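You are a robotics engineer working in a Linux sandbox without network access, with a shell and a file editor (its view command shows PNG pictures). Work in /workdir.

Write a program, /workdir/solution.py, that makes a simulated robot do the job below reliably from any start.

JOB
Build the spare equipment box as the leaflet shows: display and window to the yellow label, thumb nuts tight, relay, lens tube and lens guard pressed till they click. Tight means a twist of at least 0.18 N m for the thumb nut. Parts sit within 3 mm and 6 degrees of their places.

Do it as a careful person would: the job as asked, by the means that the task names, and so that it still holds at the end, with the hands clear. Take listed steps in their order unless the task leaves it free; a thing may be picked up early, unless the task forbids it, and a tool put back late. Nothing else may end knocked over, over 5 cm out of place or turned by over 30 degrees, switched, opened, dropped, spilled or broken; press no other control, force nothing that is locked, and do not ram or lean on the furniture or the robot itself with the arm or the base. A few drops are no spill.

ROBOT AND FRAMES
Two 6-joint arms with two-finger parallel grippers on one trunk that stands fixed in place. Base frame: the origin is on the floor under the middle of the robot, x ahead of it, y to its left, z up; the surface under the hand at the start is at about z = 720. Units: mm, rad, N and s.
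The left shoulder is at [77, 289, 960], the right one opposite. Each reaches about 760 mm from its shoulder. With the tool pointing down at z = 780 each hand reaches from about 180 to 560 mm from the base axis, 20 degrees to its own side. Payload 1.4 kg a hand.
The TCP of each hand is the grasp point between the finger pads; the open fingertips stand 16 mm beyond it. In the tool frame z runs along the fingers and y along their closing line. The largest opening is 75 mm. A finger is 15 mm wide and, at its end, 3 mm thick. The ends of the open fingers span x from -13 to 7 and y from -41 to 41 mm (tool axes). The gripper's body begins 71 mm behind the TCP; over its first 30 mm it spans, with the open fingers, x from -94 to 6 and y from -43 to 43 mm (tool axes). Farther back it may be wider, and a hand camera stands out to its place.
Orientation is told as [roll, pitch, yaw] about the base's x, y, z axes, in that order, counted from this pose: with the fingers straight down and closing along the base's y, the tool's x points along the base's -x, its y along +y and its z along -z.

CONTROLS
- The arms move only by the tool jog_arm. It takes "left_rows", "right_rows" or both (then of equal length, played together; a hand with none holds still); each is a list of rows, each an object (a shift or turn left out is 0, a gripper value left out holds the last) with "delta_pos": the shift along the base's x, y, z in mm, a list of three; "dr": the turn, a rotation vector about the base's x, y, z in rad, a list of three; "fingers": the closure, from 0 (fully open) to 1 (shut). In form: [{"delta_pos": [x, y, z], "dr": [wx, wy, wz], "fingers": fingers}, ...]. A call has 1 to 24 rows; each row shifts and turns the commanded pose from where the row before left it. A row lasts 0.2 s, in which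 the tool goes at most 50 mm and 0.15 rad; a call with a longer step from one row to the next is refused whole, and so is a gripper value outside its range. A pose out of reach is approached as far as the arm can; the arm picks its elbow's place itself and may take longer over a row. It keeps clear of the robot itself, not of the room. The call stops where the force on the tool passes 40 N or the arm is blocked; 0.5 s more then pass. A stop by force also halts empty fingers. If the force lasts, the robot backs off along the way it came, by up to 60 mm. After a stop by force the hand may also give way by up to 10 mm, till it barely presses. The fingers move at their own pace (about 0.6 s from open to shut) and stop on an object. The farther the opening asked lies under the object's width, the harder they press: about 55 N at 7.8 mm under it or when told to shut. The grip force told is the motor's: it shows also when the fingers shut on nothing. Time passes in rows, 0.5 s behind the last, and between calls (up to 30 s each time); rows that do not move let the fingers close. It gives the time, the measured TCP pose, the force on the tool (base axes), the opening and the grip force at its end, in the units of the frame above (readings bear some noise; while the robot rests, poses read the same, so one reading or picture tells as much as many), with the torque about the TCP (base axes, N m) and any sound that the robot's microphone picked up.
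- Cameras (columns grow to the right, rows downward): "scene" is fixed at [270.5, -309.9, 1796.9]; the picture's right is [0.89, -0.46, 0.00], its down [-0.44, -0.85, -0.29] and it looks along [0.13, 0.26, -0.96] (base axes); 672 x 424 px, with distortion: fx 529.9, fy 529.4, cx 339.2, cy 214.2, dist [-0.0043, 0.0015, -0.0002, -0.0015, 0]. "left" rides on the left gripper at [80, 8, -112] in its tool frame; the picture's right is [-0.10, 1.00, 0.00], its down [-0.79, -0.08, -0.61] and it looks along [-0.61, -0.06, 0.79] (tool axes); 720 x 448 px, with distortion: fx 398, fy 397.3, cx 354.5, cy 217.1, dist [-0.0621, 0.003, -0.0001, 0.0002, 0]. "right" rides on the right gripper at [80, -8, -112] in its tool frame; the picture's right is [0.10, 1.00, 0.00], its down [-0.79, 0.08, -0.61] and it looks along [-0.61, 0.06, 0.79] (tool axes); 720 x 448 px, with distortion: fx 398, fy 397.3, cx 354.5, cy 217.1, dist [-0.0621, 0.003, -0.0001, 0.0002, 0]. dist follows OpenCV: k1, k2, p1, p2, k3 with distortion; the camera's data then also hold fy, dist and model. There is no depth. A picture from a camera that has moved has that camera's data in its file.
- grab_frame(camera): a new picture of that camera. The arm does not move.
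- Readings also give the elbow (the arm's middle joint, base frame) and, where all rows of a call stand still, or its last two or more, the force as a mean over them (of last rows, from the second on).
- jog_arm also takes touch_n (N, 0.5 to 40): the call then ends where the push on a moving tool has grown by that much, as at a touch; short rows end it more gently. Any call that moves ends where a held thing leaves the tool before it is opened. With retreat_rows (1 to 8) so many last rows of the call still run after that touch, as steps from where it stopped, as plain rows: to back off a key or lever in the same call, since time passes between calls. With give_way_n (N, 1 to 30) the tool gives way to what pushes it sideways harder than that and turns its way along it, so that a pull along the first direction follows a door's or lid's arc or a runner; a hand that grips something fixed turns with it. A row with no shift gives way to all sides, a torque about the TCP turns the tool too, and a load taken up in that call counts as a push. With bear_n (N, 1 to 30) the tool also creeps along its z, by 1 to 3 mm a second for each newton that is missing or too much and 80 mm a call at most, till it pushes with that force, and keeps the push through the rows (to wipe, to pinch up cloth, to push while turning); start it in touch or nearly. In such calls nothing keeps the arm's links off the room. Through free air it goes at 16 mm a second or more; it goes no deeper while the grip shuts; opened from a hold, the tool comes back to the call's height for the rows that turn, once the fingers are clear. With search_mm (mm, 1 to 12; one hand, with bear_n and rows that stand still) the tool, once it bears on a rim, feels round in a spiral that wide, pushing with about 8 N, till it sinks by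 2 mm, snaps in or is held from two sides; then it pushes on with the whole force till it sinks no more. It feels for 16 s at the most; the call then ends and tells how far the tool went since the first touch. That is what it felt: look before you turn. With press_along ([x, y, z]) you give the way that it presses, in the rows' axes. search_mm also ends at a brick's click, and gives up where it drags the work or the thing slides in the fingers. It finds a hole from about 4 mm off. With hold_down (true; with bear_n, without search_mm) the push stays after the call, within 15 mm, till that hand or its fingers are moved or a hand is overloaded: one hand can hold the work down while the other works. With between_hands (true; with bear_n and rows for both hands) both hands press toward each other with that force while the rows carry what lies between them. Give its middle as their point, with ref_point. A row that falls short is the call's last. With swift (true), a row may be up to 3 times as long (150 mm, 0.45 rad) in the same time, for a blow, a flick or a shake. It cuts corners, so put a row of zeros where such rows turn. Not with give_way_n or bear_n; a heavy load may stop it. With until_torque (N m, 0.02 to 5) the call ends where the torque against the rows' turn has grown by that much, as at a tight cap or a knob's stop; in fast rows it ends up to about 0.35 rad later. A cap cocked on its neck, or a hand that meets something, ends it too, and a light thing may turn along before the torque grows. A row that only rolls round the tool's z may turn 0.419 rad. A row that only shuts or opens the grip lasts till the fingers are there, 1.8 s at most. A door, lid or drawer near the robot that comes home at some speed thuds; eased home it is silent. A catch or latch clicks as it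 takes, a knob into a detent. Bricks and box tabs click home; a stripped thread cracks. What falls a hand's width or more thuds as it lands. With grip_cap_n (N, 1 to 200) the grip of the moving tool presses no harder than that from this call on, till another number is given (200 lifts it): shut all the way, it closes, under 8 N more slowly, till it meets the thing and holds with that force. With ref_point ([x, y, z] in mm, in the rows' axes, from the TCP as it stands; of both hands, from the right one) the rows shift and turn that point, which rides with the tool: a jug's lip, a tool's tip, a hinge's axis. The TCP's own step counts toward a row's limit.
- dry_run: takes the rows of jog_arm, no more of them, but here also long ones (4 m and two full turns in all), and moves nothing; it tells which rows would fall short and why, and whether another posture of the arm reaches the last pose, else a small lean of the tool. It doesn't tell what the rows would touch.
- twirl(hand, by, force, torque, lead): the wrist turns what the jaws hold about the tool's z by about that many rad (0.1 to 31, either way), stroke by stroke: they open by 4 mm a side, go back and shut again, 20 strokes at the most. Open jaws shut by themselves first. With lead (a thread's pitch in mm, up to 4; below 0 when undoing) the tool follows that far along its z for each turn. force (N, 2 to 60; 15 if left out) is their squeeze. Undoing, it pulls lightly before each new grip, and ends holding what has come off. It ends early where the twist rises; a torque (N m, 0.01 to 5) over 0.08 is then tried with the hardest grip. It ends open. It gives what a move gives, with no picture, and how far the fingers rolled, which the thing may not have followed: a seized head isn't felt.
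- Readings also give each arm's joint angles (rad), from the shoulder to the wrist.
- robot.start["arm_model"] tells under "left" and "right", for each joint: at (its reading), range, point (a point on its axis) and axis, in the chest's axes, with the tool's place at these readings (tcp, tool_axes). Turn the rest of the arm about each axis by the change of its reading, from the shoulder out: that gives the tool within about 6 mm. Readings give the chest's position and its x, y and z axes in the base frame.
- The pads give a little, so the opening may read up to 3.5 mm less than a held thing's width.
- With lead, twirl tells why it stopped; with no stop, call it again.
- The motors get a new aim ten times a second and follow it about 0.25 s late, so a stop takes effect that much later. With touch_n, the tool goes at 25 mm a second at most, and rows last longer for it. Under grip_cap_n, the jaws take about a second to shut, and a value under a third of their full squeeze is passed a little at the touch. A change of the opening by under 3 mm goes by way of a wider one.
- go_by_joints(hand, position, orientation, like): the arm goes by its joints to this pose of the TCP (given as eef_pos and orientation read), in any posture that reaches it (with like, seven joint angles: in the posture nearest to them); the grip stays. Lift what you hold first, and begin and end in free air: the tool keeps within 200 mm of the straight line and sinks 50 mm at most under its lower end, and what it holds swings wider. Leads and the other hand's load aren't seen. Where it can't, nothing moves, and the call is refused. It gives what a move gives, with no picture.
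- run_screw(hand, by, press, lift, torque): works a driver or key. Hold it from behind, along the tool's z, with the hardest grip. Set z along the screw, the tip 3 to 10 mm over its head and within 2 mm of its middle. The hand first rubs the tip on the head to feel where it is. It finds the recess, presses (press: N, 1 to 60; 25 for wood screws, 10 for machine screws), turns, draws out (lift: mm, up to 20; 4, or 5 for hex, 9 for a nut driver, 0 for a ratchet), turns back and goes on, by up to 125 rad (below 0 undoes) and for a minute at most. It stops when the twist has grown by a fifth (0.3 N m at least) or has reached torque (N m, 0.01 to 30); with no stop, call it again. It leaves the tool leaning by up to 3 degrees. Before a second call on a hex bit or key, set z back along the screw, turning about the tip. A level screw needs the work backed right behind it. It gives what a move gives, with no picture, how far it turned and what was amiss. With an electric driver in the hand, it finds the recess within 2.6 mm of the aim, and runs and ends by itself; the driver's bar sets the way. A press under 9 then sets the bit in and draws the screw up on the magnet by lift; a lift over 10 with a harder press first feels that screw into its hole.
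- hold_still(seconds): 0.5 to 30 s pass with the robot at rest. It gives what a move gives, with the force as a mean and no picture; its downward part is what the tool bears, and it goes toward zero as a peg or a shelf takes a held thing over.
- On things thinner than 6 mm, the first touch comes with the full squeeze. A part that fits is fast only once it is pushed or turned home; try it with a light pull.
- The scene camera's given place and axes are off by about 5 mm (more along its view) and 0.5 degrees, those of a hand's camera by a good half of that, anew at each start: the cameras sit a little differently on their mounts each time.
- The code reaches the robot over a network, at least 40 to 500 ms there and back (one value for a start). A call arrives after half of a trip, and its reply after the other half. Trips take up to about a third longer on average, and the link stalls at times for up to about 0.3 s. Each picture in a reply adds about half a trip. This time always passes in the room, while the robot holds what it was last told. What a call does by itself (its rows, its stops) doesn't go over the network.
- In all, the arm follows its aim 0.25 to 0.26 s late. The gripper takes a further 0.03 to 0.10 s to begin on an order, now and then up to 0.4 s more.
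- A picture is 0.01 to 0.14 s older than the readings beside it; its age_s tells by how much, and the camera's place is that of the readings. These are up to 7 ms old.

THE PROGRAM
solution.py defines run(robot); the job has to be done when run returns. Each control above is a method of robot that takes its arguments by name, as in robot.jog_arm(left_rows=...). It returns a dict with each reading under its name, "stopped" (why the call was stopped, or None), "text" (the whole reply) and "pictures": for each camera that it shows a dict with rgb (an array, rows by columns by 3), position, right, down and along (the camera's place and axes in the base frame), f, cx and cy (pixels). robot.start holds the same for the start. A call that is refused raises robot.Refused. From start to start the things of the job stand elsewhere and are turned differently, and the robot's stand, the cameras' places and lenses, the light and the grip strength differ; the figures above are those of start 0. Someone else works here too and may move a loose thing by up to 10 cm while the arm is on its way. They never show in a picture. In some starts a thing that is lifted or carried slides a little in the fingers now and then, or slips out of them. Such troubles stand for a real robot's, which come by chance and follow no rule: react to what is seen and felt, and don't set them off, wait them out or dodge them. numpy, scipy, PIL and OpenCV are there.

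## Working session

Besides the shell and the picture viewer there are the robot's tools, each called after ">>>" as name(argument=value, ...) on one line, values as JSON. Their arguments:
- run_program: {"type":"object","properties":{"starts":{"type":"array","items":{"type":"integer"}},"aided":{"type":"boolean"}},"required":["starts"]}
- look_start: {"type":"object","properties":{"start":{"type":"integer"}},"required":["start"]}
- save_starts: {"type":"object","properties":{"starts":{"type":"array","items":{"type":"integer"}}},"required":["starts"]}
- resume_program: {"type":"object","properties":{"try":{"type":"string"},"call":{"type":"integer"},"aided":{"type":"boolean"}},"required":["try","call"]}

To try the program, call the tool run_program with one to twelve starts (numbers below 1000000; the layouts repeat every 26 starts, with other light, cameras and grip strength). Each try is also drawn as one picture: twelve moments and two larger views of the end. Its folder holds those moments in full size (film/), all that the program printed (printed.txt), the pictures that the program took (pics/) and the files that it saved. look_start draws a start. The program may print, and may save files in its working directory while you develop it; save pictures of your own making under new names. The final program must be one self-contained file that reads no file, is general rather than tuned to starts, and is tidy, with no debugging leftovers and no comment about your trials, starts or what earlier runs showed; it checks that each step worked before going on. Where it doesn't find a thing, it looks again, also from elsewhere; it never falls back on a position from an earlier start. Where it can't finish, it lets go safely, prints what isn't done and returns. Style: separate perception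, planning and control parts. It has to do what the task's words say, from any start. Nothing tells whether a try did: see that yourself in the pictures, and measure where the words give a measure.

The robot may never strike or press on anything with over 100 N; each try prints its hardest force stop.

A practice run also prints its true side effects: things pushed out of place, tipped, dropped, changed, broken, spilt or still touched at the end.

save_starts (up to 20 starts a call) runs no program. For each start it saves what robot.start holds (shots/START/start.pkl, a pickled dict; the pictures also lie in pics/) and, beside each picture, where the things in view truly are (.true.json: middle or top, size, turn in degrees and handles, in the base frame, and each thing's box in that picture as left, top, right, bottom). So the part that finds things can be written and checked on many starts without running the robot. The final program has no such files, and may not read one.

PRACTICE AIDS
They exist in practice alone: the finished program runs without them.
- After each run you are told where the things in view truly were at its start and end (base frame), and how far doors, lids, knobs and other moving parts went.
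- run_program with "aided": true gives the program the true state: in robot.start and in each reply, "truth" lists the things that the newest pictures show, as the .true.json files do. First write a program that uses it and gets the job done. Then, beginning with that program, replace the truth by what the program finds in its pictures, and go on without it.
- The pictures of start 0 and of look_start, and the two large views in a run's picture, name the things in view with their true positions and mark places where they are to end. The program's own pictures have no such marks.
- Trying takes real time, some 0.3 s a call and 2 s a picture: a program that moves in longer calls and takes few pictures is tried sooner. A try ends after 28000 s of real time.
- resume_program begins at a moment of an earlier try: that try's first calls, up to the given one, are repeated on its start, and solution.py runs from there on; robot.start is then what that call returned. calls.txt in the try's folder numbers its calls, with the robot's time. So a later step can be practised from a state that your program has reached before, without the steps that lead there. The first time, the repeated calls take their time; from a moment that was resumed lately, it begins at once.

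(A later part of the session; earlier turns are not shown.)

```bash
cd /workdir && cat src/p_hand.py src/r_builder.py
```

```text
# ======================================================================================
# Control: one hand
# ======================================================================================

ROWS_PER_CALL = 24
# The longest step of a row: mm, rad.
FAST, CARRY, NEAR, SLOW = (45.0, 0.14), (32.0, 0.1), (16.0, 0.06), (4.0, 0.02)
LEAD_IN = np.array([0.012, 0, 0, 0, 0.01, 0.03])


class Trouble(Exception):
    """A step did not go as planned."""


class Missing(Trouble):
    """A part is not where it was believed to be."""

    def __init__(self, thing):
        super().__init__(f"the {thing.kind} is not where it was")
        self.thing = thing


def paced(path, pace):
    """Poses along path(0 to 1) that start and end softly and keep within the pace."""
    poses = [path(share) for share in np.linspace(0, 1, 9)]
    steps = max(max(norm(b.p - a.p) / pace[0], norm(vector_of(b.R @ a.R.T)) / pace[1]) for a, b in zip(poses, poses[1:]))
    count = int(8 * 1.4 * steps) + 1
    times = np.arange(1, count + 1) / count
    return [path(share) for share in 0.3 * times + 0.7 * (1 - np.cos(np.pi * times)) / 2]


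def eased(side, readings):
    """The readings after the first, with more rows wherever a nearly straight elbow would turn fast."""
    joints = [inverse(side, reading) for reading in readings]
    elbows = [STRAIGHT_ELBOW if q is None else q[2] for q in joints]
    rows = []
    for a, b, before, after in zip(readings, readings[1:], elbows, elbows[1:]):
        count = int(abs(after - before) / 0.05) + 1 if min(before, after) < EASY_ELBOW else 1
        rows += [between(a, b, (n + 1) / count) for n in range(count)]
    return rows + rows[-1:] * (2 if min(elbows[-6:]) < EASY_ELBOW else 0)


class Hand:
    """Moves one arm. It is given true poses and works out the readings that belong to them."""

    def __init__(self, robot, side, belief):
        self.robot, self.side, self.belief = robot, side, belief
        self.thing, self.seen_load, self.camera_twists = None, None, []
        self.take(robot.start)
        self.command, self.parked = self.read, False

    def take(self, reply):
        self.read, self.joints = tool_of(self.side, reply), joints_of(self.side, reply)
        self.opening = reply[self.side + "_opening"]
        self.belief.note_joints(self.side, self.joints)

    @property
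    def tool(self):
        return self.belief.true_tool(self.side, self.read, self.joints)

    @property
    def load(self):
        """The held part's pose in the tool's frame."""
        return self.belief.mount(self.side) @ self.seen_load

    def reading_for(self, tool):
        found = self.belief.joints_at(self.side, tool)
        return forward(self.side, found[1]) if found else self.read @ self.tool.inv() @ tool

    def call(self, control, **arguments):
        """Runs one of the robot's own controls, after which the command is where the tool stands."""
        reply = getattr(self.robot, control)(**arguments)
        self.take(reply)
        self.command, self.parked = self.read, False
        return reply

    def play(self, readings, fingers=None, **options):
        """Plays a row for each reading. Gives the last reply."""
        poses = [self.command, *readings]
        rows = [{"delta_pos": (b.p - a.p).tolist(), "dr": vector_of(b.R @ a.R.T).tolist()} for a, b in zip(poses, poses[1:])]
        if fingers is not None:
            rows[0]["fingers"] = float(np.clip(1 - fingers / FULL_OPENING, 0, 1))
        for first in range(0, len(rows), ROWS_PER_CALL):
            reply = self.call("jog_arm", **{self.side + "_rows": rows[first:first + ROWS_PER_CALL]}, **options)
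            if reply["stopped"] or "out of reach" in reply["text"]:
                return reply
        if "bear_n" not in options:
            self.command = poses[-1]
        return reply

    def line(self, start, tool, pace):
        """The readings for a straight move from the reading `start` to the true pose `tool`."""
        q = inverse(self.side, start)
        first = self.belief.true_tool(self.side, start, self.joints if q is None else q)
        return paced(lambda share: self.reading_for(between(first, tool, share)), pace)

    def swing(self, start, tool, pace):
        """The readings for a move in which the joints turn evenly."""
        a, b = inverse(self.side, start), inverse(self.side, self.reading_for(tool))
        if a is None or b is None:
            return self.line(start, tool, pace)
        return paced(lambda share: forward(self.side, a + share * (b - a)), pace)

    def glide(self, readings, fingers=None):
        """A move through free air. A stretched arm is moved gently and given time to come to rest."""
        reply = self.play(eased(self.side, [self.command, *readings]), fingers)
        if reply["stopped"] or norm(self.read.p - readings[-1].p) > 25:
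            raise Trouble(f"the {self.side} hand did not get to its place: {reply['stopped'] or 'out of reach'}")
        self.command = between(self.command, self.read, 0.6)

    def move(self, tool, pace=NEAR, fingers=None):
        self.glide(self.line(self.command, tool, pace), fingers)

    def stroke(self, goal, depth=0.0):
        """Comes down to the reading `goal` and on by depth, always from the same side, as the joints have play."""
        top = goal.raised(10)
        aside = forward(self.side, inverse(self.side, top) + LEAD_IN)
        rows = [self.command.raised(max(top.p[2] - self.command.p[2], 0))] * 2 + [aside, aside, between(aside, top, 0.6), top]
        rows += [goal.raised(height) for height in np.linspace(10, -depth, int(depth / 3.5) + 4)[1:]]
        return self.play(rows) if depth else self.glide(rows)

    def travel(self, ends, goal, fingers=None):
        """Up to the first end, across to the second and down to the goal."""
        pace = CARRY if self.thing else FAST
        readings = self.line(self.command, ends[0], pace)
        readings += self.swing(readings[-1], ends[1], pace)
        self.glide(readings + self.line(readings[-1], goal, pace), fingers)

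    def set_fingers(self, opening, **options):
        return self.play([self.command] * 2, opening, **options)

    def picture(self):
        """Takes a picture. The camera's told pose is off by a steady twist, but else it is the newest reading."""
        data = self.robot.grab_frame(camera=self.side)["pictures"][self.side]
        told, camera = told_camera(data), self.read @ MOUNTS[self.side]
        self.camera_twists.append([*(camera.p - told.p), *vector_of(camera.R @ told.R.T)])
        self.read = told.moved(np.median(self.camera_twists, 0), told.p) @ MOUNTS[self.side].inv()
        picture = Picture(self.side, data, self.read, self.joints, self.opening)
        mask_gripper(picture, self.belief.mount(self.side))
        self.belief.aim(picture)
        return picture


# ======================================================================================
# Control: taking and leaving parts
# ======================================================================================

PARK = (-0.9, 250, 980)


class Worker:
    """Both hands and what they know of the table."""

    def __init__(self, robot):
        self.belief = Belief()
        self.hands = {side: Hand(robot, side, self.belief) for side in SIDES}
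        self.clutter, self.table_colours = None, {}

    def one(self, kind):
        return self.belief.of_kind(kind)[0]

    def room(self, without=None):
        return Room(self.clutter, {thing: self.belief.pose(thing) for thing in self.belief.standing() if thing is not without})

    def travel(self, hand, goal, opening=None):
        for other in self.hands.values():
            if other is not hand and not other.parked:
                self.park(other)
        self.cross(hand, goal, opening)

    def cross(self, hand, goal, opening=None):
        load = hand.load(hand.thing.shape.skin) if hand.thing else ()
        ends = plan_route(self.belief, self.room(), hand.side, hand.tool, goal, max(hand.opening, opening or 0), load)
        if ends is None:
            raise Trouble("there is no clear way for the arm")
        hand.travel(ends, goal, opening)

    def park(self, hand):
        self.cross(hand, polar_tool(hand.side, *PARK))
        hand.parked = True

    def look(self, hand, ignored=()):
        """Takes a picture and learns from it. Gives how well each standing part showed."""
        picture = hand.picture()
        picture.table = self.table_colours.get(hand.side)
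        held = [(hand.thing.shape, picture.pose @ hand.seen_load)] if hand.thing else []
        scores = self.belief.observe(picture, held, ignored)
        if hand.thing:
            self.follow_load(hand, picture)
        return picture, scores

    def follow_load(self, hand, picture):
        """Fits the held part anew. It mostly stays put, but it may have slid down and swung in the fingers."""
        pose, axes = picture.pose @ hand.seen_load, np.kron(np.eye(2), picture.tool.R)
        shape, centre = hand.thing.shape, picture.tool(PINCH)
        fit = fit_shape([picture], shape, pose, axes @ freedom_of((0.3, 0.3, 0.3), (0.2, 0.5, 0.2)), centre=centre, search=False)
        slid = fit_shape([picture], shape, pose, axes @ freedom_of((0.5, 0.3, 4.5), (0.3, 2, 0.3)), centre=centre)
        if slid.score > fit.score + 0.05 and norm(picture.project(slid.pose(shape.middle)) - picture.project(pose(shape.middle))) > 1.5:
            fit = slid
        hand.seen_load = picture.pose.inv() @ fit.pose
        return fit

    def seek(self, thing, radius):
        """Looks for a part round the place where it was, from several sides if need be."""
        old, pictures = self.belief.pose(thing), []
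        grid = Grid(old.p[:2] - radius - thing.shape.radius, old.p[:2] + radius + thing.shape.radius)
        for side, tool in viewpoints(self.belief, old.p)[:4]:
            self.travel(self.hands[side], tool)
            pictures.append(self.look(self.hands[side], [thing])[0])
            others = self.belief.placed([t for t in self.belief.standing() if t is not thing])
            fits = find(pictures, thing.kind, grid, others)
            if fits and fits[0].score > 0.45:
                turn = wrap(fits[0].pose.yaw - old.yaw, np.pi) if thing.kind == "bracket" else fits[0].pose.yaw - old.yaw
                self.belief.put(thing, upright(*fits[0].pose.p, old.yaw + turn))
                self.belief.observe(pictures[-1])
                return
        raise Trouble(f"the {thing.kind} is not to be found")

    def grip_pose(self, thing, grip, planned):
        pose = self.belief.pose(thing)
        turn = 0.0 if grip.hold.across is None else wrap(pose.yaw - planned.yaw)
        return grip_tool(grip.hold, pose, grip.heading + turn, grip.tilt)

    def reach_for(self, thing, grip):
        """Brings the open fingers round a part, looking on the way."""
        hand, planned = self.hands[grip.side], self.belief.pose(thing)
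        above = thing.shape.height - grip.hold.floor + 4
        self.travel(hand, lifted(self.belief, hand.side, grip.tool, grip.tool.p[2] + above + 30), grip.opening)
        for height in (above, 0):
            _, scores = self.look(hand)
            if scores.get(thing, (0, 0))[0] < 0.3:
                raise Missing(thing)
            hand.move(self.grip_pose(thing, grip, planned).raised(height))
        return hand

    def pick(self, thing, grip):
        hand = self.reach_for(thing, grip)
        self.look(hand)
        hand.set_fingers(0)
        if abs(hand.opening - grip.hold.width + 1) > 4:
            raise Trouble(f"the fingers missed the {thing.kind}")
        self.belief.loosen([thing], 1.5, 1.5)
        picture, _ = self.look(hand)
        hand.thing, hand.seen_load, thing.where = thing, picture.pose.inv() @ self.belief.pose(thing), "held"
        hand.move(hand.tool.raised(20))
        return hand

    def release(self, hand, opening, where):
        thing, pose = hand.thing, hand.tool @ hand.load
        hand.set_fingers(opening)
        hand.thing = None
        return thing, pose

    def tool_for(self, hand, pose):
        return pose @ hand.load.inv()

    def put_down(self, move):
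        hand = self.hands[move.pick.side]
        self.travel(hand, self.tool_for(hand, move.pose.raised(20)))
        self.look(hand)
        hand.move(self.tool_for(hand, move.pose.raised(3)))
        hand.move(self.tool_for(hand, move.pose.raised(-1.5)), SLOW)
        thing, pose = self.release(hand, move.place.opening, "table")
        self.belief.put(thing, upright(*pose.p[:2], yaw=pose.yaw))
        hand.move(hand.tool.raised(thing.shape.height - move.pick.hold.floor + 15))
        self.look(hand)

    def carry(self, move):
        self.pick(move.thing, move.pick)
        self.put_down(move)

    def clear_away(self, thing, reserved=()):
        room = self.room(thing)
        grips = grips_at(self.belief, room, thing, self.belief.pose(thing))
        move = table_move(self.belief, room, thing, grips, reserved=reserved)
        if move:
            self.carry(move)
        elif grips and grips[0].blockers:
            self.clear_away(next(iter(grips[0].blockers)), reserved)
        else:
            raise Trouble(f"the {thing.kind} can't be moved")

    def draw_bracket(self):
        bracket = self.one("bracket")
        for _ in range(5):
            drag = plan_drag(self.belief, self.room(bracket), bracket)
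            if drag is None:
                return
            for thing in sorted(drag.blockers, key=lambda t: self.belief.pose(t).p[0]):
                self.clear_away(thing, drag.swept())
            self.pull(bracket, drag)

    def pull(self, bracket, drag):
        hand = self.reach_for(bracket, drag.grips[0])
        hand.set_fingers(0, grip_cap_n=18)
        readings = [hand.command]
        for grip in drag.grips[1:]:
            goal = hand.reading_for(grip.tool)
            readings += [between(readings[-1], goal, share) for share in (0.5, 1)]
        if not hand.play(eased(hand.side, readings))["stopped"]:
            behind = np.clip((readings[-1].p - hand.read.p) * (1, 1, 0), -25, 25)
            hand.play([hand.command.shifted(behind * share) for share in (0.25, 0.5, 0.75, 1)])
        hand.move(hand.tool, SLOW)
        hand.set_fingers(drag.grips[-1].opening, grip_cap_n=200)
        stud, pose = np.array([*drag.grips[0].hold.at, 0]), drag.poses[-1]
        pose = pose.shifted((hand.tool(PINCH) - pose(stud)) * (1, 1, 0))
        self.belief.put(bracket, pose)
        hand.move(hand.tool.raised(90))
        self.seek(bracket, 50)
```

```bash
cd /workdir && cat src/s_steps.py src/n_leaflet.py src/l_grips.py src/c_parts.py
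```

```text
# ======================================================================================
# Control: the steps of the job
# ======================================================================================

class Builder(Worker):
    """Fits the parts in the leaflet's order."""

    def bring(self, seat):
        """Moves parts about until one for this seat can be taken straight to it."""
        for _ in range(6):
            options = []
            for thing in [t for t in self.belief.of_kind(seat.kind) if t.where == "table"]:
                room, pose = self.room(thing), seat_pose(self.belief, seat)
                places = grips_at(self.belief, room, thing, pose, BUILD_TILTS, RELEASE_GAPS, seat.entry + 25)
                picks = grips_at(self.belief, room, thing, self.belief.pose(thing))
                move = direct_move(thing, picks, places, pose)
                if move:
                    return move
                options.append((picks[0].cost if picks else np.inf, thing, room, picks, places))
            if not options:
                raise Trouble(f"no {seat.kind} is at hand")
            _, thing, room, picks, places = min(options, key=lambda option: option[0])
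            move = table_move(self.belief, room, thing, picks, best_by_key(places))
            if move:
                self.carry(move)
            elif picks and picks[0].blockers:
                self.clear_away(next(iter(picks[0].blockers)))
            else:
                raise Trouble(f"the {seat.kind} is out of reach")
        raise Trouble(f"the {seat.kind} can't be brought to its place")

    def over(self, hand, seat, height):
        """The tool's pose with its load at this height over the seat."""
        pose = nearest_fit(seat.kind, seat_pose(self.belief, seat), (hand.tool @ hand.load).yaw)
        return self.tool_for(hand, pose.raised(height))

    def height(self, hand, seat):
        return float((hand.tool @ hand.load).p[2] - seat_pose(self.belief, seat).p[2])

    def miss(self, hand, seat):
        pose = hand.tool @ hand.load
        goal = nearest_fit(seat.kind, seat_pose(self.belief, seat), pose.yaw)
        return np.array([*(pose.p - goal.p), np.degrees(wrap(pose.yaw - goal.yaw))])

    def enter(self, hand, seat):
        """Strokes down until the load is past the rim. Each stroke is rehearsed in the air first."""
        for attempt in range(10):
            hand.stroke(hand.reading_for(self.over(hand, seat, seat.entry + 3)))
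            self.look(hand)
            self.miss(hand, seat)
            hand.stroke(hand.reading_for(self.over(hand, seat, seat.entry + 3)), 11)
            self.look(hand)
            miss = self.miss(hand, seat)
            if miss[2] < seat.entry - 2.5:
                if not self.again(seat, attempt):
                    return
        raise Trouble(f"the {seat.kind} did not go in")

    def again(self, seat, attempt):
        return False

    def lower(self, hand, seat, height, pace=SLOW, **options):
        start = hand.tool
        rise = height - self.height(hand, seat)
        first = hand.reading_for(start)
        shift = hand.command.p - first.p
        readings = [r.shifted(shift * (1, 1, 0)) for r in hand.line(first, start.raised(rise), pace)]
        hand.play(readings, **options)
        return self.height(hand, seat)

    def insist(self, step, *arguments):
        for _ in range(3):
            try:
                return step(*arguments)
            except Missing as missing:
                self.seek(missing.thing, 110)

    def fit(self, seat):
        move = self.bring(seat)
        hand = self.pick(move.thing, move.pick)
        pose = nearest_fit(seat.kind, move.pose, (move.place.tool @ hand.load).yaw)
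        self.travel(hand, self.tool_for(hand, pose.raised(seat.entry + 22)))
        self.look(hand)
        built = [t for t in self.belief.standing() if t.where == "built" or t.kind == "bracket"]
        self.enter(hand, seat)
        if seat.finish == "screw":
            for _ in range(5):
                reply = hand.call("twirl", hand=hand.side, by=31, force=20, torque=0.24, lead=0.8)
                self.miss(hand, seat)
                if reply["stopped"] or "twist" in reply["text"]:
                    break
        else:
            if self.height(hand, seat) > 10:
                self.lower(hand, seat, 6, (8.0, 0.02), touch_n=15)
            self.lower(hand, seat, -4)
            if seat.finish == "click":
                self.miss(hand, seat)
                hand.play([hand.command] * 10, bear_n=25)
        self.belief.loosen(built, 0.7, 0.3)
        self.look(hand)
        self.miss(hand, seat)
        thing, pose = self.release(hand, move.place.opening, "built")
        self.belief.put(thing, nearest_fit(seat.kind, seat_pose(self.belief, seat), pose.yaw), "built", 0.7, 0.5)
        hand.move(hand.tool.raised(max(seat.entry, thing.shape.height - move.pick.hold.floor) + 12))
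        self.look(hand)


# ======================================================================================
# Planning: the leaflet
# ======================================================================================

@dataclass(frozen=True)
class Seat:
    """A part's place on another one, how far above it the two first meet, and how it is made fast."""
    kind: str
    base: str
    at: tuple
    entry: float
    finish: str = "rest"


LEAFLET = [
    [Seat("damper", "bracket", (x, y, 20.0), 82.0) for x, y in STUDS],
    [Seat("plate", "bracket", (0.0, 0.0, 35.0), 67.0)],
    [Seat("gauge", "plate", (*GAUGE_SEAT, 4.4), 9.0)],
    [Seat("relay", "plate", (*RELAY_SEAT, 4.4), 9.0, "click")],
    [Seat("cell", "plate", (*CELL_SEAT, 4.4), 10.0)],
    [Seat("drier", "plate", (*DRIER_SEAT, 4.4), 10.0)],
    [Seat("tube", "gauge", (0.0, 0.0, 35.4), 6.5, "click")],
    [Seat("sleeve", "bracket", (x, y, 39.5), 62.5) for x, y in STUDS],
    [Seat("hood", "bracket", (0.0, 0.0, 38.9), 16.5)],
    [Seat("nut", "bracket", (x, y, 88.5), 13.5, "screw") for x, y in STUDS],
    [Seat("guard", "tube", (0.0, 0.0, 14.4), 9.5, "click")],
]


def seat_pose(belief, seat):
    return belief.pose(belief.of_kind(seat.base)[0]) @ Pose(seat.at)


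def nearest_fit(kind, pose, yaw):
    """Of all turns in which the part sits right at this pose, the one nearest to yaw."""
    turn = 0.0 if kind in ORIENTED else yaw - pose.yaw
    return pose @ Pose(R=rot_z(turn - wrap(turn, np.pi) if kind == "relay" else turn))


# ======================================================================================
# Planning: grips
# ======================================================================================

@dataclass(frozen=True)
class Hold:
    """Where a part can be pinched. The fingers stay above `floor`; `across` is their closing line, if only one fits."""
    width: float
    floor: float
    across: float = None
    at: tuple = (0.0, 0.0)
    cost: float = 0.0


ALONG_X, ALONG_Y = 0.0, np.pi / 2
HOLDS = {
    "damper": [Hold(20, 3.5)],
    "sleeve": [Hold(14, 22), Hold(14, 31, cost=0.5)],
    "nut": [Hold(25, 4.5)],
    "cell": [Hold(14, 14)],
    "drier": [Hold(18, 14)],
    "relay": [Hold(18, 14, ALONG_Y), Hold(24, 14, ALONG_X)],
    "tube": [Hold(16, 7)],
    "guard": [Hold(26, 3.5)],
    "gauge": [Hold(39.5, 18, ALONG_Y), Hold(9.5, 37, cost=3)],
    "plate": [Hold(46.7, 6.5, ALONG_Y, GAUGE_SEAT), Hold(23.4, 6.5, at=DRIER_SEAT, cost=3),
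              Hold(19.6, 6.5, at=CELL_SEAT, cost=3)],
    "hood": [Hold(15, 53, ALONG_Y, (0.0, HOOD_HANDLE_Y)), Hold(44, 53, ALONG_X, (0.0, HOOD_HANDLE_Y), cost=0.5)],
    "bracket": [Hold(5, 27, at=stud) for stud in STUDS],
}
ORIENTED = ("plate", "gauge", "hood")
PINCH = np.array([0.5, 0.0, 9.0])
TILTS = np.radians([0, 10, 20, 28, 35, 41, 46, 50, 53, 56, 60, 64])
BUILD_TILTS = TILTS[:1]
HEADINGS = np.radians(np.arange(-105, 106, 15))
PICK_GAPS, RELEASE_GAPS = (10.0, 6.5, 4.0), (5.0, 3.0)


@dataclass
class Grip:
    side: str
    hold: Hold
    tilt: float
    heading: float
    tool: Pose
    opening: float
    blockers: set
    cost: float
    key: tuple


def grip_tool(hold, pose, heading, tilt):
    axes = tool_axes(heading, tilt)
    height = hold.floor + 7 * np.cos(tilt) + 6.5 * abs(np.sin(tilt))
    return Pose(pose((*hold.at, height)) - axes @ PINCH, axes)


def make_grip(belief, room, thing, pose, side, hold, heading, tilt, gaps, rise):
    """This grip with its best opening, or None if the arm can't take it and rise from it.

    Two grips with the same key hold a part in the same way."""
    tool = grip_tool(hold, pose, heading, tilt)
    joints = [joints_for(belief, side, tool.raised(z)) for z in (0, rise)]
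    if any(q is None for q in joints):
        return None
    bend = min(q[2] for q in joints) - STRAIGHT_ELBOW
    cost = hold.cost + 3 * abs(tilt) + 0.3 * joints[0][5] ** 2 + abs(joints[0][4]) + 6 * max(0.55 - bend, 0)
    key = side, hold, tilt, round(np.degrees(heading - pose.yaw)) % 360 if thing.kind in ORIENTED else 0
    best = None
    for number, gap in enumerate(gaps):
        opening = min(hold.width + 2 * gap, FULL_OPENING)
        blockers = room.hand_blockers(side, tool, opening)
        if FIXED not in blockers and not hand_touches(side, tool, opening, thing.shape, pose):
            grip = Grip(side, hold, tilt, heading, tool, opening, blockers, cost + number + 10 * len(blockers), key)
            best = grip if best is None or grip.cost < best.cost else best
            if not blockers:
                break
    return best


def headings_for(side, hold, pose):
    if hold.across is None:
        return polar_of(side, pose((*hold.at, 0)))[0] + HEADINGS
    return pose.yaw + hold.across + np.array([-1, 1]) * np.pi / 2


def grips_at(belief, room, thing, pose, tilts=TILTS, gaps=PICK_GAPS, rise=50.0):
    """The grips that can take the part at this pose or leave it there, the best first."""
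    grips = []
    for side, hold in itertools.product(SIDES, HOLDS[thing.kind]):
        for heading in headings_for(side, hold, pose):
            made = (make_grip(belief, room, thing, pose, side, hold, heading, tilt, gaps, rise) for tilt in tilts)
            grips += itertools.islice(filter(None, made), 3)
    return sorted(grips, key=lambda grip: grip.cost)


def best_by_key(grips):
    return {grip.key: grip for grip in reversed(grips) if not grip.blockers}


# ======================================================================================
# Planning: carrying a part
# ======================================================================================

SPOT_GRID = Grid((230, -680), (710, 640), 12).points().reshape(-1, 2)
EASY_REACH = (260.0, 450.0)


@dataclass
class Move:
    """One hand takes a part with one grip and leaves it at a pose with the matching one."""
    thing: Thing
    pick: Grip
    place: Grip
    pose: Pose


def direct_move(thing, picks, places, pose):
    ends = best_by_key(places)
    moves = [Move(thing, pick, ends[key], pose) for key, pick in best_by_key(picks).items() if key in ends]
    return min(moves, key=lambda move: move.pick.cost + move.place.cost, default=None)


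def free_spots(room, thing, giver, takers, reserved, near, most=14):
    """Places on the table for a part, within the giver's reach and as near to a taker as may be."""
    spare = room.clearance(reserved)[floor_cells(SPOT_GRID)] - thing.shape.radius
    reach = {side: np.linalg.norm(SPOT_GRID - ARM_BASE[side][:2], axis=1) for side in SIDES}
    awkward = {side: np.abs(r - np.clip(r, *EASY_REACH)) for side, r in reach.items()}
    cost = (np.minimum.reduce([awkward[side] for side in takers]) / 10 + awkward[giver] / 40
            + np.maximum(45 - spare, 0) / 5 + np.linalg.norm(SPOT_GRID - near[:2], axis=1) / 400)
    spots = []
    for n in np.argsort(cost):
        if spare[n] > 10 and all(norm(SPOT_GRID[n] - spot) > 35 for spot in spots):
            spots.append(SPOT_GRID[n])
            if len(spots) == most:
                break
    return spots


def table_places(belief, room, thing, pose, pick, spot):
    """The ways in which a part held with this grip can be put down at a spot, the best first."""
    for turn in sorted(HEADINGS, key=abs):
        heading = polar_of(pick.side, spot)[0] + turn
        there = upright(*spot, yaw=pose.yaw + heading - pick.heading)
        place = make_grip(belief, room, thing, there, pick.side, pick.hold, heading, pick.tilt, RELEASE_GAPS[:1], 50.0)
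        if place and not place.blockers:
            yield Move(thing, pick, place, there)


def table_move(belief, room, thing, picks, wanted=(), reserved=()):
    """A move to a free spot; if it can be, one where the part can next be taken with a wanted key."""
    pose, first = belief.pose(thing), None
    takers = {key[0] for key in wanted} or SIDES
    for pick in sorted(best_by_key(picks).values(), key=lambda grip: grip.cost + 4 * (grip.side not in takers))[:5]:
        for spot in free_spots(room, thing, pick.side, takers, reserved, pose.p):
            for move in table_places(belief, room, thing, pose, pick, spot):
                first = first or move
                if not wanted or set(wanted) & set(best_by_key(grips_at(belief, room, thing, move.pose, BUILD_TILTS))):
                    return move
                if thing.kind not in ORIENTED + ("relay",):
                    break
    return first


# ======================================================================================
# Geometry: the gripper and the parts
# ======================================================================================

MOUNTS = {side: Pose((80, -8 * SIGN[side], -112), rot_z(-0.1 * SIGN[side]) @ rot_y(-0.658) @ rot_z(np.pi / 2)) for side in SIDES}
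FULL_OPENING = 75.0
FINGER_TIP = 16.0
# Sections of a finger along the tool's z: z, its far side in x, its thickness.
FINGER = np.array([[16, -6, 2.2], [8, -13, 3.2], [0, -20, 4.3], [-12, -32, 6.7], [-30, -50, 14.7],
                   [-50, -85, 24], [-66, -94, 24]], float)
FINGER_FRONT = 7.0


def finger_pieces(opening):
    """The corners of the convex pieces that make up both fingers, in the tool's frame."""
    for side, (a, b) in itertools.product((-1, 1), zip(FINGER, FINGER[1:])):
        yield np.array([(x, side * (opening / 2 + y), z) for z, far, thick in (a, b)
                        for x in (FINGER_FRONT, far) for y in (0, thick)])


STUDS = [(58.0 * i, 40.0 * j) for j in (1, -1) for i in (-1, 1)]
GAUGE_SEAT, RELAY_SEAT, CELL_SEAT, DRIER_SEAT = (0.0, -26.0), (-31.0, 29.3), (3.0, 29.3), (33.0, 29.3)
HOOD_HANDLE_Y = 21.4

SHAPES = {
    "damper": Shape([Cylinder(9.9, 0, 14.7)], [Ring(3.4, 14.7)]),
    "sleeve": Shape([Cylinder(6.9, 0, 45.6)], [Ring(3.4, 45.6)]),
    "nut": Shape([Cylinder(12.4, 4.5, 13.9), Cylinder(6, 0, 4.5, rims="")], [Ring(3.2, 13.9)]),
    "cell": Shape([Cylinder(6.8, 0, 31.1), Cylinder(2.3, 31.1, 32.7, rims="top")]),
    "drier": Shape([Cylinder(8.8, 0, 32.8)]),
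    "relay": Shape([centred_box(23.1, 17.3, 0, 30.1)]),
    "tube": Shape([Cylinder(7.8, 0, 23.8)], [Ring(5.0, 23.8)]),
    "guard": Shape([Cylinder(12.9, 0, 13.2)], [Ring(4.8, 13.2)]),
    "gauge": Shape([centred_box(69.3, 38.7, 0, 35.4), Cylinder(4.7, 35.4, 41.5)]),
    "plate": Shape([centred_box(139.8, 103.8, 0, 4.4, rims="top bottom"),
                    centred_box(77, 46.7, 4.4, 13.4, *GAUGE_SEAT), centred_box(30.7, 24.6, 4.4, 13.1, *RELAY_SEAT),
                    Cylinder(9.8, 4.4, 14.6, *CELL_SEAT), Cylinder(11.7, 4.4, 14.6, *DRIER_SEAT)],
                   [Ring(3.5, 4.4, x, y) for x, y in STUDS]
                   + [Ring(7.2, 14.6, *CELL_SEAT), Ring(9.2, 14.6, *DRIER_SEAT)]),
    "bracket": Shape([centred_box(199.6, 104.7, 1.5, 19.3, rims="top")]
                     + [Cylinder(2.6, 19.3, 101.6, x, y) for x, y in STUDS]),
    "hood": Shape([centred_box(147.2, 112.3, 0, 49.6, rims="top"), centred_box(43.6, 14.6, 49.6, 66.9, 0, HOOD_HANDLE_Y)],
                  [Ring(3.9, 49.6, x, y) for x, y in STUDS] + [Ring(9.2, 49.6, *GAUGE_SEAT)]),
}
```

```bash
cd /workdir && cat src/a_geometry.py src/b_shapes.py src/d_view.py
```

```text
"""Builds the spare equipment box of the leaflet with two arms and their hand cameras.

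The file has four parts: geometry (frames, arm and part models), perception (pictures to poses),
planning (grasps, free places, paths) and control (arm moves and the steps of the job).
Units are mm, rad, N and s.
"""
import functools
import itertools
from dataclasses import dataclass, field

import cv2
import numpy as np
from scipy.optimize import least_squares
from scipy.spatial.transform import Rotation

cv2.setNumThreads(1)

# ======================================================================================
# Geometry: frames
# ======================================================================================

TABLE_Z = 720.0
UP = np.array([0.0, 0.0, 1.0])
TOOL_DOWN = np.diag([-1.0, 1.0, -1.0])


def rot_x(a):
    c, s = np.cos(a), np.sin(a)
    return np.array([[1, 0, 0], [0, c, -s], [0, s, c]])


def rot_y(a):
    c, s = np.cos(a), np.sin(a)
    return np.array([[c, 0, s], [0, 1, 0], [-s, 0, c]])


def rot_z(a):
    c, s = np.cos(a), np.sin(a)
    return np.array([[c, -s, 0], [s, c, 0], [0, 0, 1]])


def rot_of(vector):
    return cv2.Rodrigues(np.asarray(vector, float))[0]


def vector_of(rotation):
    return Rotation.from_matrix(rotation).as_rotvec()


def wrap(angle, period=2 * np.pi):
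    return (angle + period / 2) % period - period / 2


def norm(v):
    return float(np.linalg.norm(v))


def unit(v):
    return v / (np.linalg.norm(v, axis=-1, keepdims=True) + 1e-12)


class Pose:
    """A rigid transform. Calling it maps points; @ chains it with another."""

    def __init__(self, p=(0, 0, 0), R=None):
        self.p = np.array(p, float)
        self.R = np.eye(3) if R is None else np.array(R, float)

    def __call__(self, points):
        return np.asarray(points, float) @ self.R.T + self.p

    def __matmul__(self, other):
        return Pose(self(other.p), self.R @ other.R)

    def inv(self):
        return Pose(-self.p @ self.R, self.R.T)

    def shifted(self, by):
        return Pose(self.p + by, self.R)

    def raised(self, by):
        return Pose(self.p + by * UP, self.R)

    def moved(self, twist, centre):
        """Shifted by twist[:3] and turned by twist[3:] about centre, both in the outer frame."""
        turn = rot_of(twist[3:])
        return Pose(centre + turn @ (self.p - centre) + twist[:3], turn @ self.R)

    @property
    def yaw(self):
        return float(np.arctan2(self.R[1, 0] - self.R[0, 1], self.R[0, 0] + self.R[1, 1]))

    @property
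    def lean(self):
        return float(np.arccos(np.clip(self.R[2, 2], -1, 1)))


def upright(x, y, z=TABLE_Z, yaw=0.0):
    return Pose((x, y, z), rot_z(yaw))


def tool_axes(heading, tilt=0.0):
    """Tool axes with the fingers leaning by tilt towards heading and closing level."""
    return rot_z(heading) @ rot_y(-tilt) @ TOOL_DOWN


# ======================================================================================
# Geometry: the arms
# ======================================================================================

SIDES = ("left", "right")
SIGN = {"left": -1.0, "right": 1.0}
ARM_BASE = {"left": np.array([60.0, 300.0, 960.0]), "right": np.array([60.0, -300.0, 960.0])}
SHOULDER, UPPER_ARM, WRIST = 20.0, 264.0, 74.0
FOREARM = np.array([-60.0, 0.0, 245.0])
STRAIGHT_ELBOW = np.arctan2(-FOREARM[0], FOREARM[2])
EASY_ELBOW = STRAIGHT_ELBOW + 0.38
WRIST_TO_TCP = np.array([44.0, 0.0, 166.3])


def arm_points(side, q):
    """The first axis, shoulder, elbow, pitch joint and wrist for six joint angles."""
    links = np.array([(0, 0, 0), (SHOULDER, 0, 0), UPPER_ARM * rot_y(q[1])[:, 2], rot_y(q[1] + q[2]) @ FOREARM,
                      WRIST * rot_y(q[1] + q[2] + q[3])[:, 2]])
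    return ARM_BASE[side] + np.cumsum(links, 0) @ rot_z(q[0]).T


def forward(side, q):
    """The tool's pose for six joint angles (turn, shoulder, elbow, pitch, swing, roll)."""
    R = rot_z(q[0]) @ rot_y(q[1] + q[2] + q[3]) @ rot_x(q[4]) @ rot_z(q[5])
    return Pose(arm_points(side, q)[-1] + R @ WRIST_TO_TCP, R)


def within_limits(q):
    return q[1] < 2.0 and STRAIGHT_ELBOW + 0.14 < q[2] < 2.85 and bool((np.abs(q[3:]) < (1.44, 1.4, 2.0)).all())


def inverse(side, tool):
    """The joint angles for a tool pose, or None if there are none. Their limits are not checked."""
    wrist = tool.p - tool.R @ WRIST_TO_TCP - ARM_BASE[side]
    turn = np.arctan2(wrist[1], wrist[0])
    M = rot_z(-turn) @ tool.R
    swing = -np.arcsin(np.clip(M[1, 2], -1, 1))
    pitch = np.arctan2(M[0, 2], M[2, 2]) % (2 * np.pi)
    roll = np.arctan2(M[1, 0], M[1, 1])
    out = np.hypot(wrist[0], wrist[1]) - SHOULDER - WRIST * np.sin(pitch)
    up = wrist[2] - WRIST * np.cos(pitch)
    span, forearm = np.hypot(out, up), norm(FOREARM)
    if not 50 < span < UPPER_ARM + forearm:
        return None
    bend = np.arccos((span ** 2 - UPPER_ARM ** 2 - forearm ** 2) / (2 * UPPER_ARM * forearm))
    shoulder = np.arctan2(out, up) - np.arctan2(forearm * np.sin(bend), UPPER_ARM + forearm * np.cos(bend))
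    elbow = bend + STRAIGHT_ELBOW
    return np.array([turn, shoulder, elbow, pitch - shoulder - elbow, swing, roll])


def joint_twists(side, q, centre):
    """The tool's twist about centre for each joint's turn: an array 6 x 6, one column a joint."""
    turn, pitch = rot_z(q[0]), rot_z(q[0]) @ rot_y(q[1] + q[2] + q[3])
    points = arm_points(side, q)
    axes = np.array([UP, turn[:, 1], turn[:, 1], turn[:, 1], pitch[:, 0], pitch @ rot_x(q[4])[:, 2]])
    return np.vstack([np.cross(axes, centre - points[[0, 1, 2, 3, 4, 4]]).T, axes.T])


def polar_of(side, point):
    """The direction and the level distance of a point from the arm's first axis."""
    x, y = point[:2] - ARM_BASE[side][:2]
    return float(np.arctan2(y, x)), float(np.hypot(x, y))


def polar_tool(side, bearing, radius, z, tilt=0.0, roll=0.0):
    """A tool pose told from the arm's first axis. Bearing and roll count towards the other arm."""
    bearing, roll = SIGN[side] * bearing, SIGN[side] * roll
    place = ARM_BASE[side][:2] + radius * np.array([np.cos(bearing), np.sin(bearing)])
    return Pose((*place, z), tool_axes(bearing + roll, tilt))


def joints_of(side, reply):
    j, s = reply[side + "_joint angles"], SIGN[side]
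    return np.array([s * j[0], j[1], j[3], j[4], s * (j[5] - np.pi / 2), s * j[6]])


def tool_of(side, reply):
    R = Rotation.from_euler("xyz", reply[side + "_orientation"]).as_matrix() @ TOOL_DOWN
    return Pose(reply[side + "_eef_pos"], R)


# ======================================================================================
# Geometry: shapes and their edges
# ======================================================================================

@dataclass
class Cylinder:
    r: float
    z0: float
    z1: float
    x: float = 0.0
    y: float = 0.0
    rims: str = "top bottom sides"

    def edges(self, eye, step):
        centre = np.array([self.x, self.y, 0.0])
        away = eye[:2] - centre[:2]
        facing = np.arctan2(away[1], away[0])
        half = np.arccos(min(self.r / max(norm(away), 1e-6), 1.0))
        for name, z, seen in (("top", self.z1, eye[2] > self.z1), ("bottom", self.z0, eye[2] < self.z0)):
            if name in self.rims:
                yield arc(centre + z * UP, self.r, facing, np.pi if seen else half, step)
        if "sides" in self.rims:
            for a in (facing - half, facing + half):
                foot = centre + self.r * np.array([np.cos(a), np.sin(a), 0])
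                yield line(foot + self.z0 * UP, foot + self.z1 * UP, step)

    def span(self, start, way):
        """Where the rays start + t * way enter and leave."""
        d = start[:2] - (self.x, self.y)
        a = (way[:, :2] ** 2).sum(1) + 1e-12
        mid = -(way[:, :2] @ d) / a
        square = mid ** 2 - (d @ d - self.r ** 2) / a
        half = np.sqrt(np.maximum(square, 0))
        z = (np.array([self.z0, self.z1]) - start[2]) / (way[:, 2:] + 1e-12)
        return np.maximum(mid - half, z.min(1)), np.minimum(mid + half, z.max(1))

    def distance(self, points):
        out = np.hypot(points[..., 0] - self.x, points[..., 1] - self.y) - self.r
        return signed_length(out, np.maximum(self.z0 - points[..., 2], points[..., 2] - self.z1))

    def corners(self):
        a = np.arange(16) * np.pi / 8
        return np.array([(self.x + self.r * np.cos(b), self.y + self.r * np.sin(b), z) for b in a for z in (self.z0, self.z1)])


@dataclass
class Box:
    low: tuple
    high: tuple
    rims: str = "top bottom sides"

    def edges(self, eye, step):
        ends = np.array([self.low, self.high], float)
        seen = np.array([eye < ends[0], eye > ends[1]])
        for axis, (i, j) in itertools.product(range(3), itertools.product((0, 1), repeat=2)):
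            u, v = [k for k in range(3) if k != axis]
            name = "sides" if axis == 2 else "top" if j else "bottom"
            if name in self.rims and (seen[i, u] or seen[j, v]):
                a, b = ends.copy()
                a[u] = b[u] = ends[i, u]
                a[v] = b[v] = ends[j, v]
                yield line(a, b, step)

    def span(self, start, way):
        t = (np.array([self.low, self.high])[:, None] - start) / (way + 1e-12)
        return t.min(0).max(1), t.max(0).min(1)

    def distance(self, points):
        out = np.maximum(np.array(self.low) - points, points - np.array(self.high))
        return signed_length(out[..., 0], out[..., 1], out[..., 2])

    def corners(self):
        return np.array(list(itertools.product(*zip(self.low, self.high))), float)

    def skin(self, step):
        """Points all over the faces."""
        lines = [np.linspace(a, b, int(np.ceil((b - a) / step)) + 1) for a, b in zip(self.low, self.high)]
        points = np.stack(np.meshgrid(*lines), -1).reshape(-1, 3)
        return points[self.distance(points) > -1e-6]


@dataclass
class Ring:
    """A circle drawn on a level face."""
    r: float
    z: float
    x: float = 0.0
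    y: float = 0.0

    def edges(self, eye, step):
        if eye[2] > self.z:
            yield arc(np.array([self.x, self.y, self.z]), self.r, 0.0, np.pi, step)


@dataclass
class Outline:
    """A chain of straight edges drawn on a face."""
    corners: list

    def edges(self, eye, step):
        for a, b in zip(self.corners, self.corners[1:]):
            yield line(np.array(a, float), np.array(b, float), step)


def signed_length(*outside):
    return np.sqrt(sum(np.maximum(o, 0) ** 2 for o in outside)) + np.minimum(np.maximum.reduce(outside), 0)


def line(a, b, step):
    n = int(np.clip(norm(b - a) / step, 1, 24))
    return a + np.outer((np.arange(n) + 0.5) / n, b - a), np.tile(unit(b - a), (n, 1))


def arc(centre, r, middle, half, step):
    n = int(np.clip(2 * half * r / step, 4 * half, 32) + 1)
    a = middle + half * ((np.arange(n) + 0.5) * 2 / n - 1)
    c, s, o = np.cos(a), np.sin(a), np.zeros(n)
    return centre + r * np.stack([c, s, o], 1), np.stack([-s, c, o], 1)


def centred_box(length, width, z0, z1, x=0.0, y=0.0, rims="top bottom sides"):
    return Box((x - length / 2, y - width / 2, z0), (x + length / 2, y + width / 2, z1), rims)


def rectangle(length, width, z, x=0.0, y=0.0):
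    return Outline([(x + i * length / 2, y + j * width / 2, z)
                    for i, j in ((-1, -1), (1, -1), (1, 1), (-1, 1), (-1, -1))])


class Shape:
    """Solids, which hide and block things, and marks, which only show as edges."""

    def __init__(self, solids, marks=()):
        self.solids, self.marks = list(solids), list(marks)
        self.hulls = [solid.corners() for solid in self.solids]
        self.corners = np.vstack(self.hulls)
        self.skin = np.vstack([self.corners] + [s.skin(14) for s in self.solids if isinstance(s, Box)])
        self.low, self.high = self.corners.min(0), self.corners.max(0)
        self.radius = float(np.hypot(*self.corners[:, :2].T).max())
        self.middle = (self.low + self.high) / 2
        self.reach = norm(self.high - self.low) / 2
        self.height = float(self.high[2])

    def edges(self, eye, step):
        """Points and directions of the edges that face the eye, and the number of each one's edge."""
        found = [e for part in self.solids + self.marks for e in part.edges(eye, step)]
        return (np.vstack([e[0] for e in found]), np.vstack([e[1] for e in found]),
                np.repeat(np.arange(len(found)), [len(e[0]) for e in found]))

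    def hides(self, eye, points, depth=0.7):
        way = points - eye
        length = np.linalg.norm(way, axis=1)
        hidden = np.zeros(len(points), bool)
        for solid in self.solids:
            enter, leave = solid.span(eye, way)
            hidden |= (np.minimum(leave, 1) - np.maximum(enter, 0)) * length > depth
        return hidden

    def distance(self, points):
        return np.minimum.reduce([s.distance(points) for s in self.solids])


# ======================================================================================
# Perception: pictures
# ======================================================================================

def told_camera(data):
    axes = np.array([data["right"], data["down"], data["along"]], float).T
    return Pose(data["position"], Rotation.from_matrix(axes).as_matrix())


class Picture:
    """A hand's picture with its lens and the arm's readings. Its true poses are set by the belief."""

    def __init__(self, side, data, read, joints, opening):
        self.side, self.read, self.joints, self.opening = side, read, joints, opening
        self.rgb = np.ascontiguousarray(data["rgb"], np.uint8)
        self.focal = np.array([data["f"], data.get("fy", data["f"])], float)
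        self.centre = np.array([data["cx"], data["cy"]], float)
        self.dist = np.array(data.get("dist", np.zeros(5)), float)
        self.tool, self.pose = self.read, self.read @ MOUNTS[side]
        self.maps = self.table = None
        self.free = np.ones(self.rgb.shape[:2], np.uint8)

    def pixels(self, local):
        """Points of the camera's frame to pixels."""
        depth = np.maximum(local[..., 2], 1.0)
        x, y = local[..., 0] / depth, local[..., 1] / depth
        r2 = np.minimum(x * x + y * y, 2.5)
        k1, k2, p1, p2, k3 = self.dist
        radial = 1 + r2 * (k1 + r2 * (k2 + r2 * k3))
        bent = np.stack([x * radial + 2 * p1 * x * y + p2 * (r2 + 2 * x * x),
                         y * radial + p1 * (r2 + 2 * y * y) + 2 * p2 * x * y], -1)
        return bent * self.focal + self.centre

    def rays(self, pixels):
        """Pixels to directions in the camera's frame."""
        flat = (np.asarray(pixels, float) - self.centre) / self.focal
        ray = np.concatenate([flat, np.ones_like(flat[..., :1])], -1) * 100
        for _ in range(6):
            ray[..., :2] += (pixels - self.pixels(ray)) / self.focal * 100
        return unit(ray)

    def project(self, points):
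        return self.pixels(self.pose.inv()(points))

    def on_level(self, pixels, z):
        """Where the rays of these pixels meet the level z."""
        way = self.rays(pixels) @ self.pose.R.T
        return self.pose.p + way * ((z - self.pose.p[2]) / np.minimum(way[..., 2:], -1e-3))

    def shows(self, pixels):
        """Whether pixels lie in the picture and clear of the gripper."""
        return sample(self.free, pixels, cv2.INTER_NEAREST, cv2.BORDER_CONSTANT) > 0

    def colours(self, pixels):
        return sample(self.rgb, pixels).astype(np.float32)


def sample(image, pixels, way=cv2.INTER_LINEAR, border=cv2.BORDER_REPLICATE):
    shape = pixels.shape[:-1]
    count = int(np.prod(shape))
    grid = np.zeros(((count // 1024 + 1) * 1024, 2), np.float32)
    grid[:count] = np.clip(pixels.reshape(-1, 2), -1e4, 1e4)
    out = cv2.remap(image, grid.reshape(-1, 1024, 2), None, way, borderMode=border)
    return out.reshape((-1,) + image.shape[2:])[:count].reshape(shape + image.shape[2:])
```

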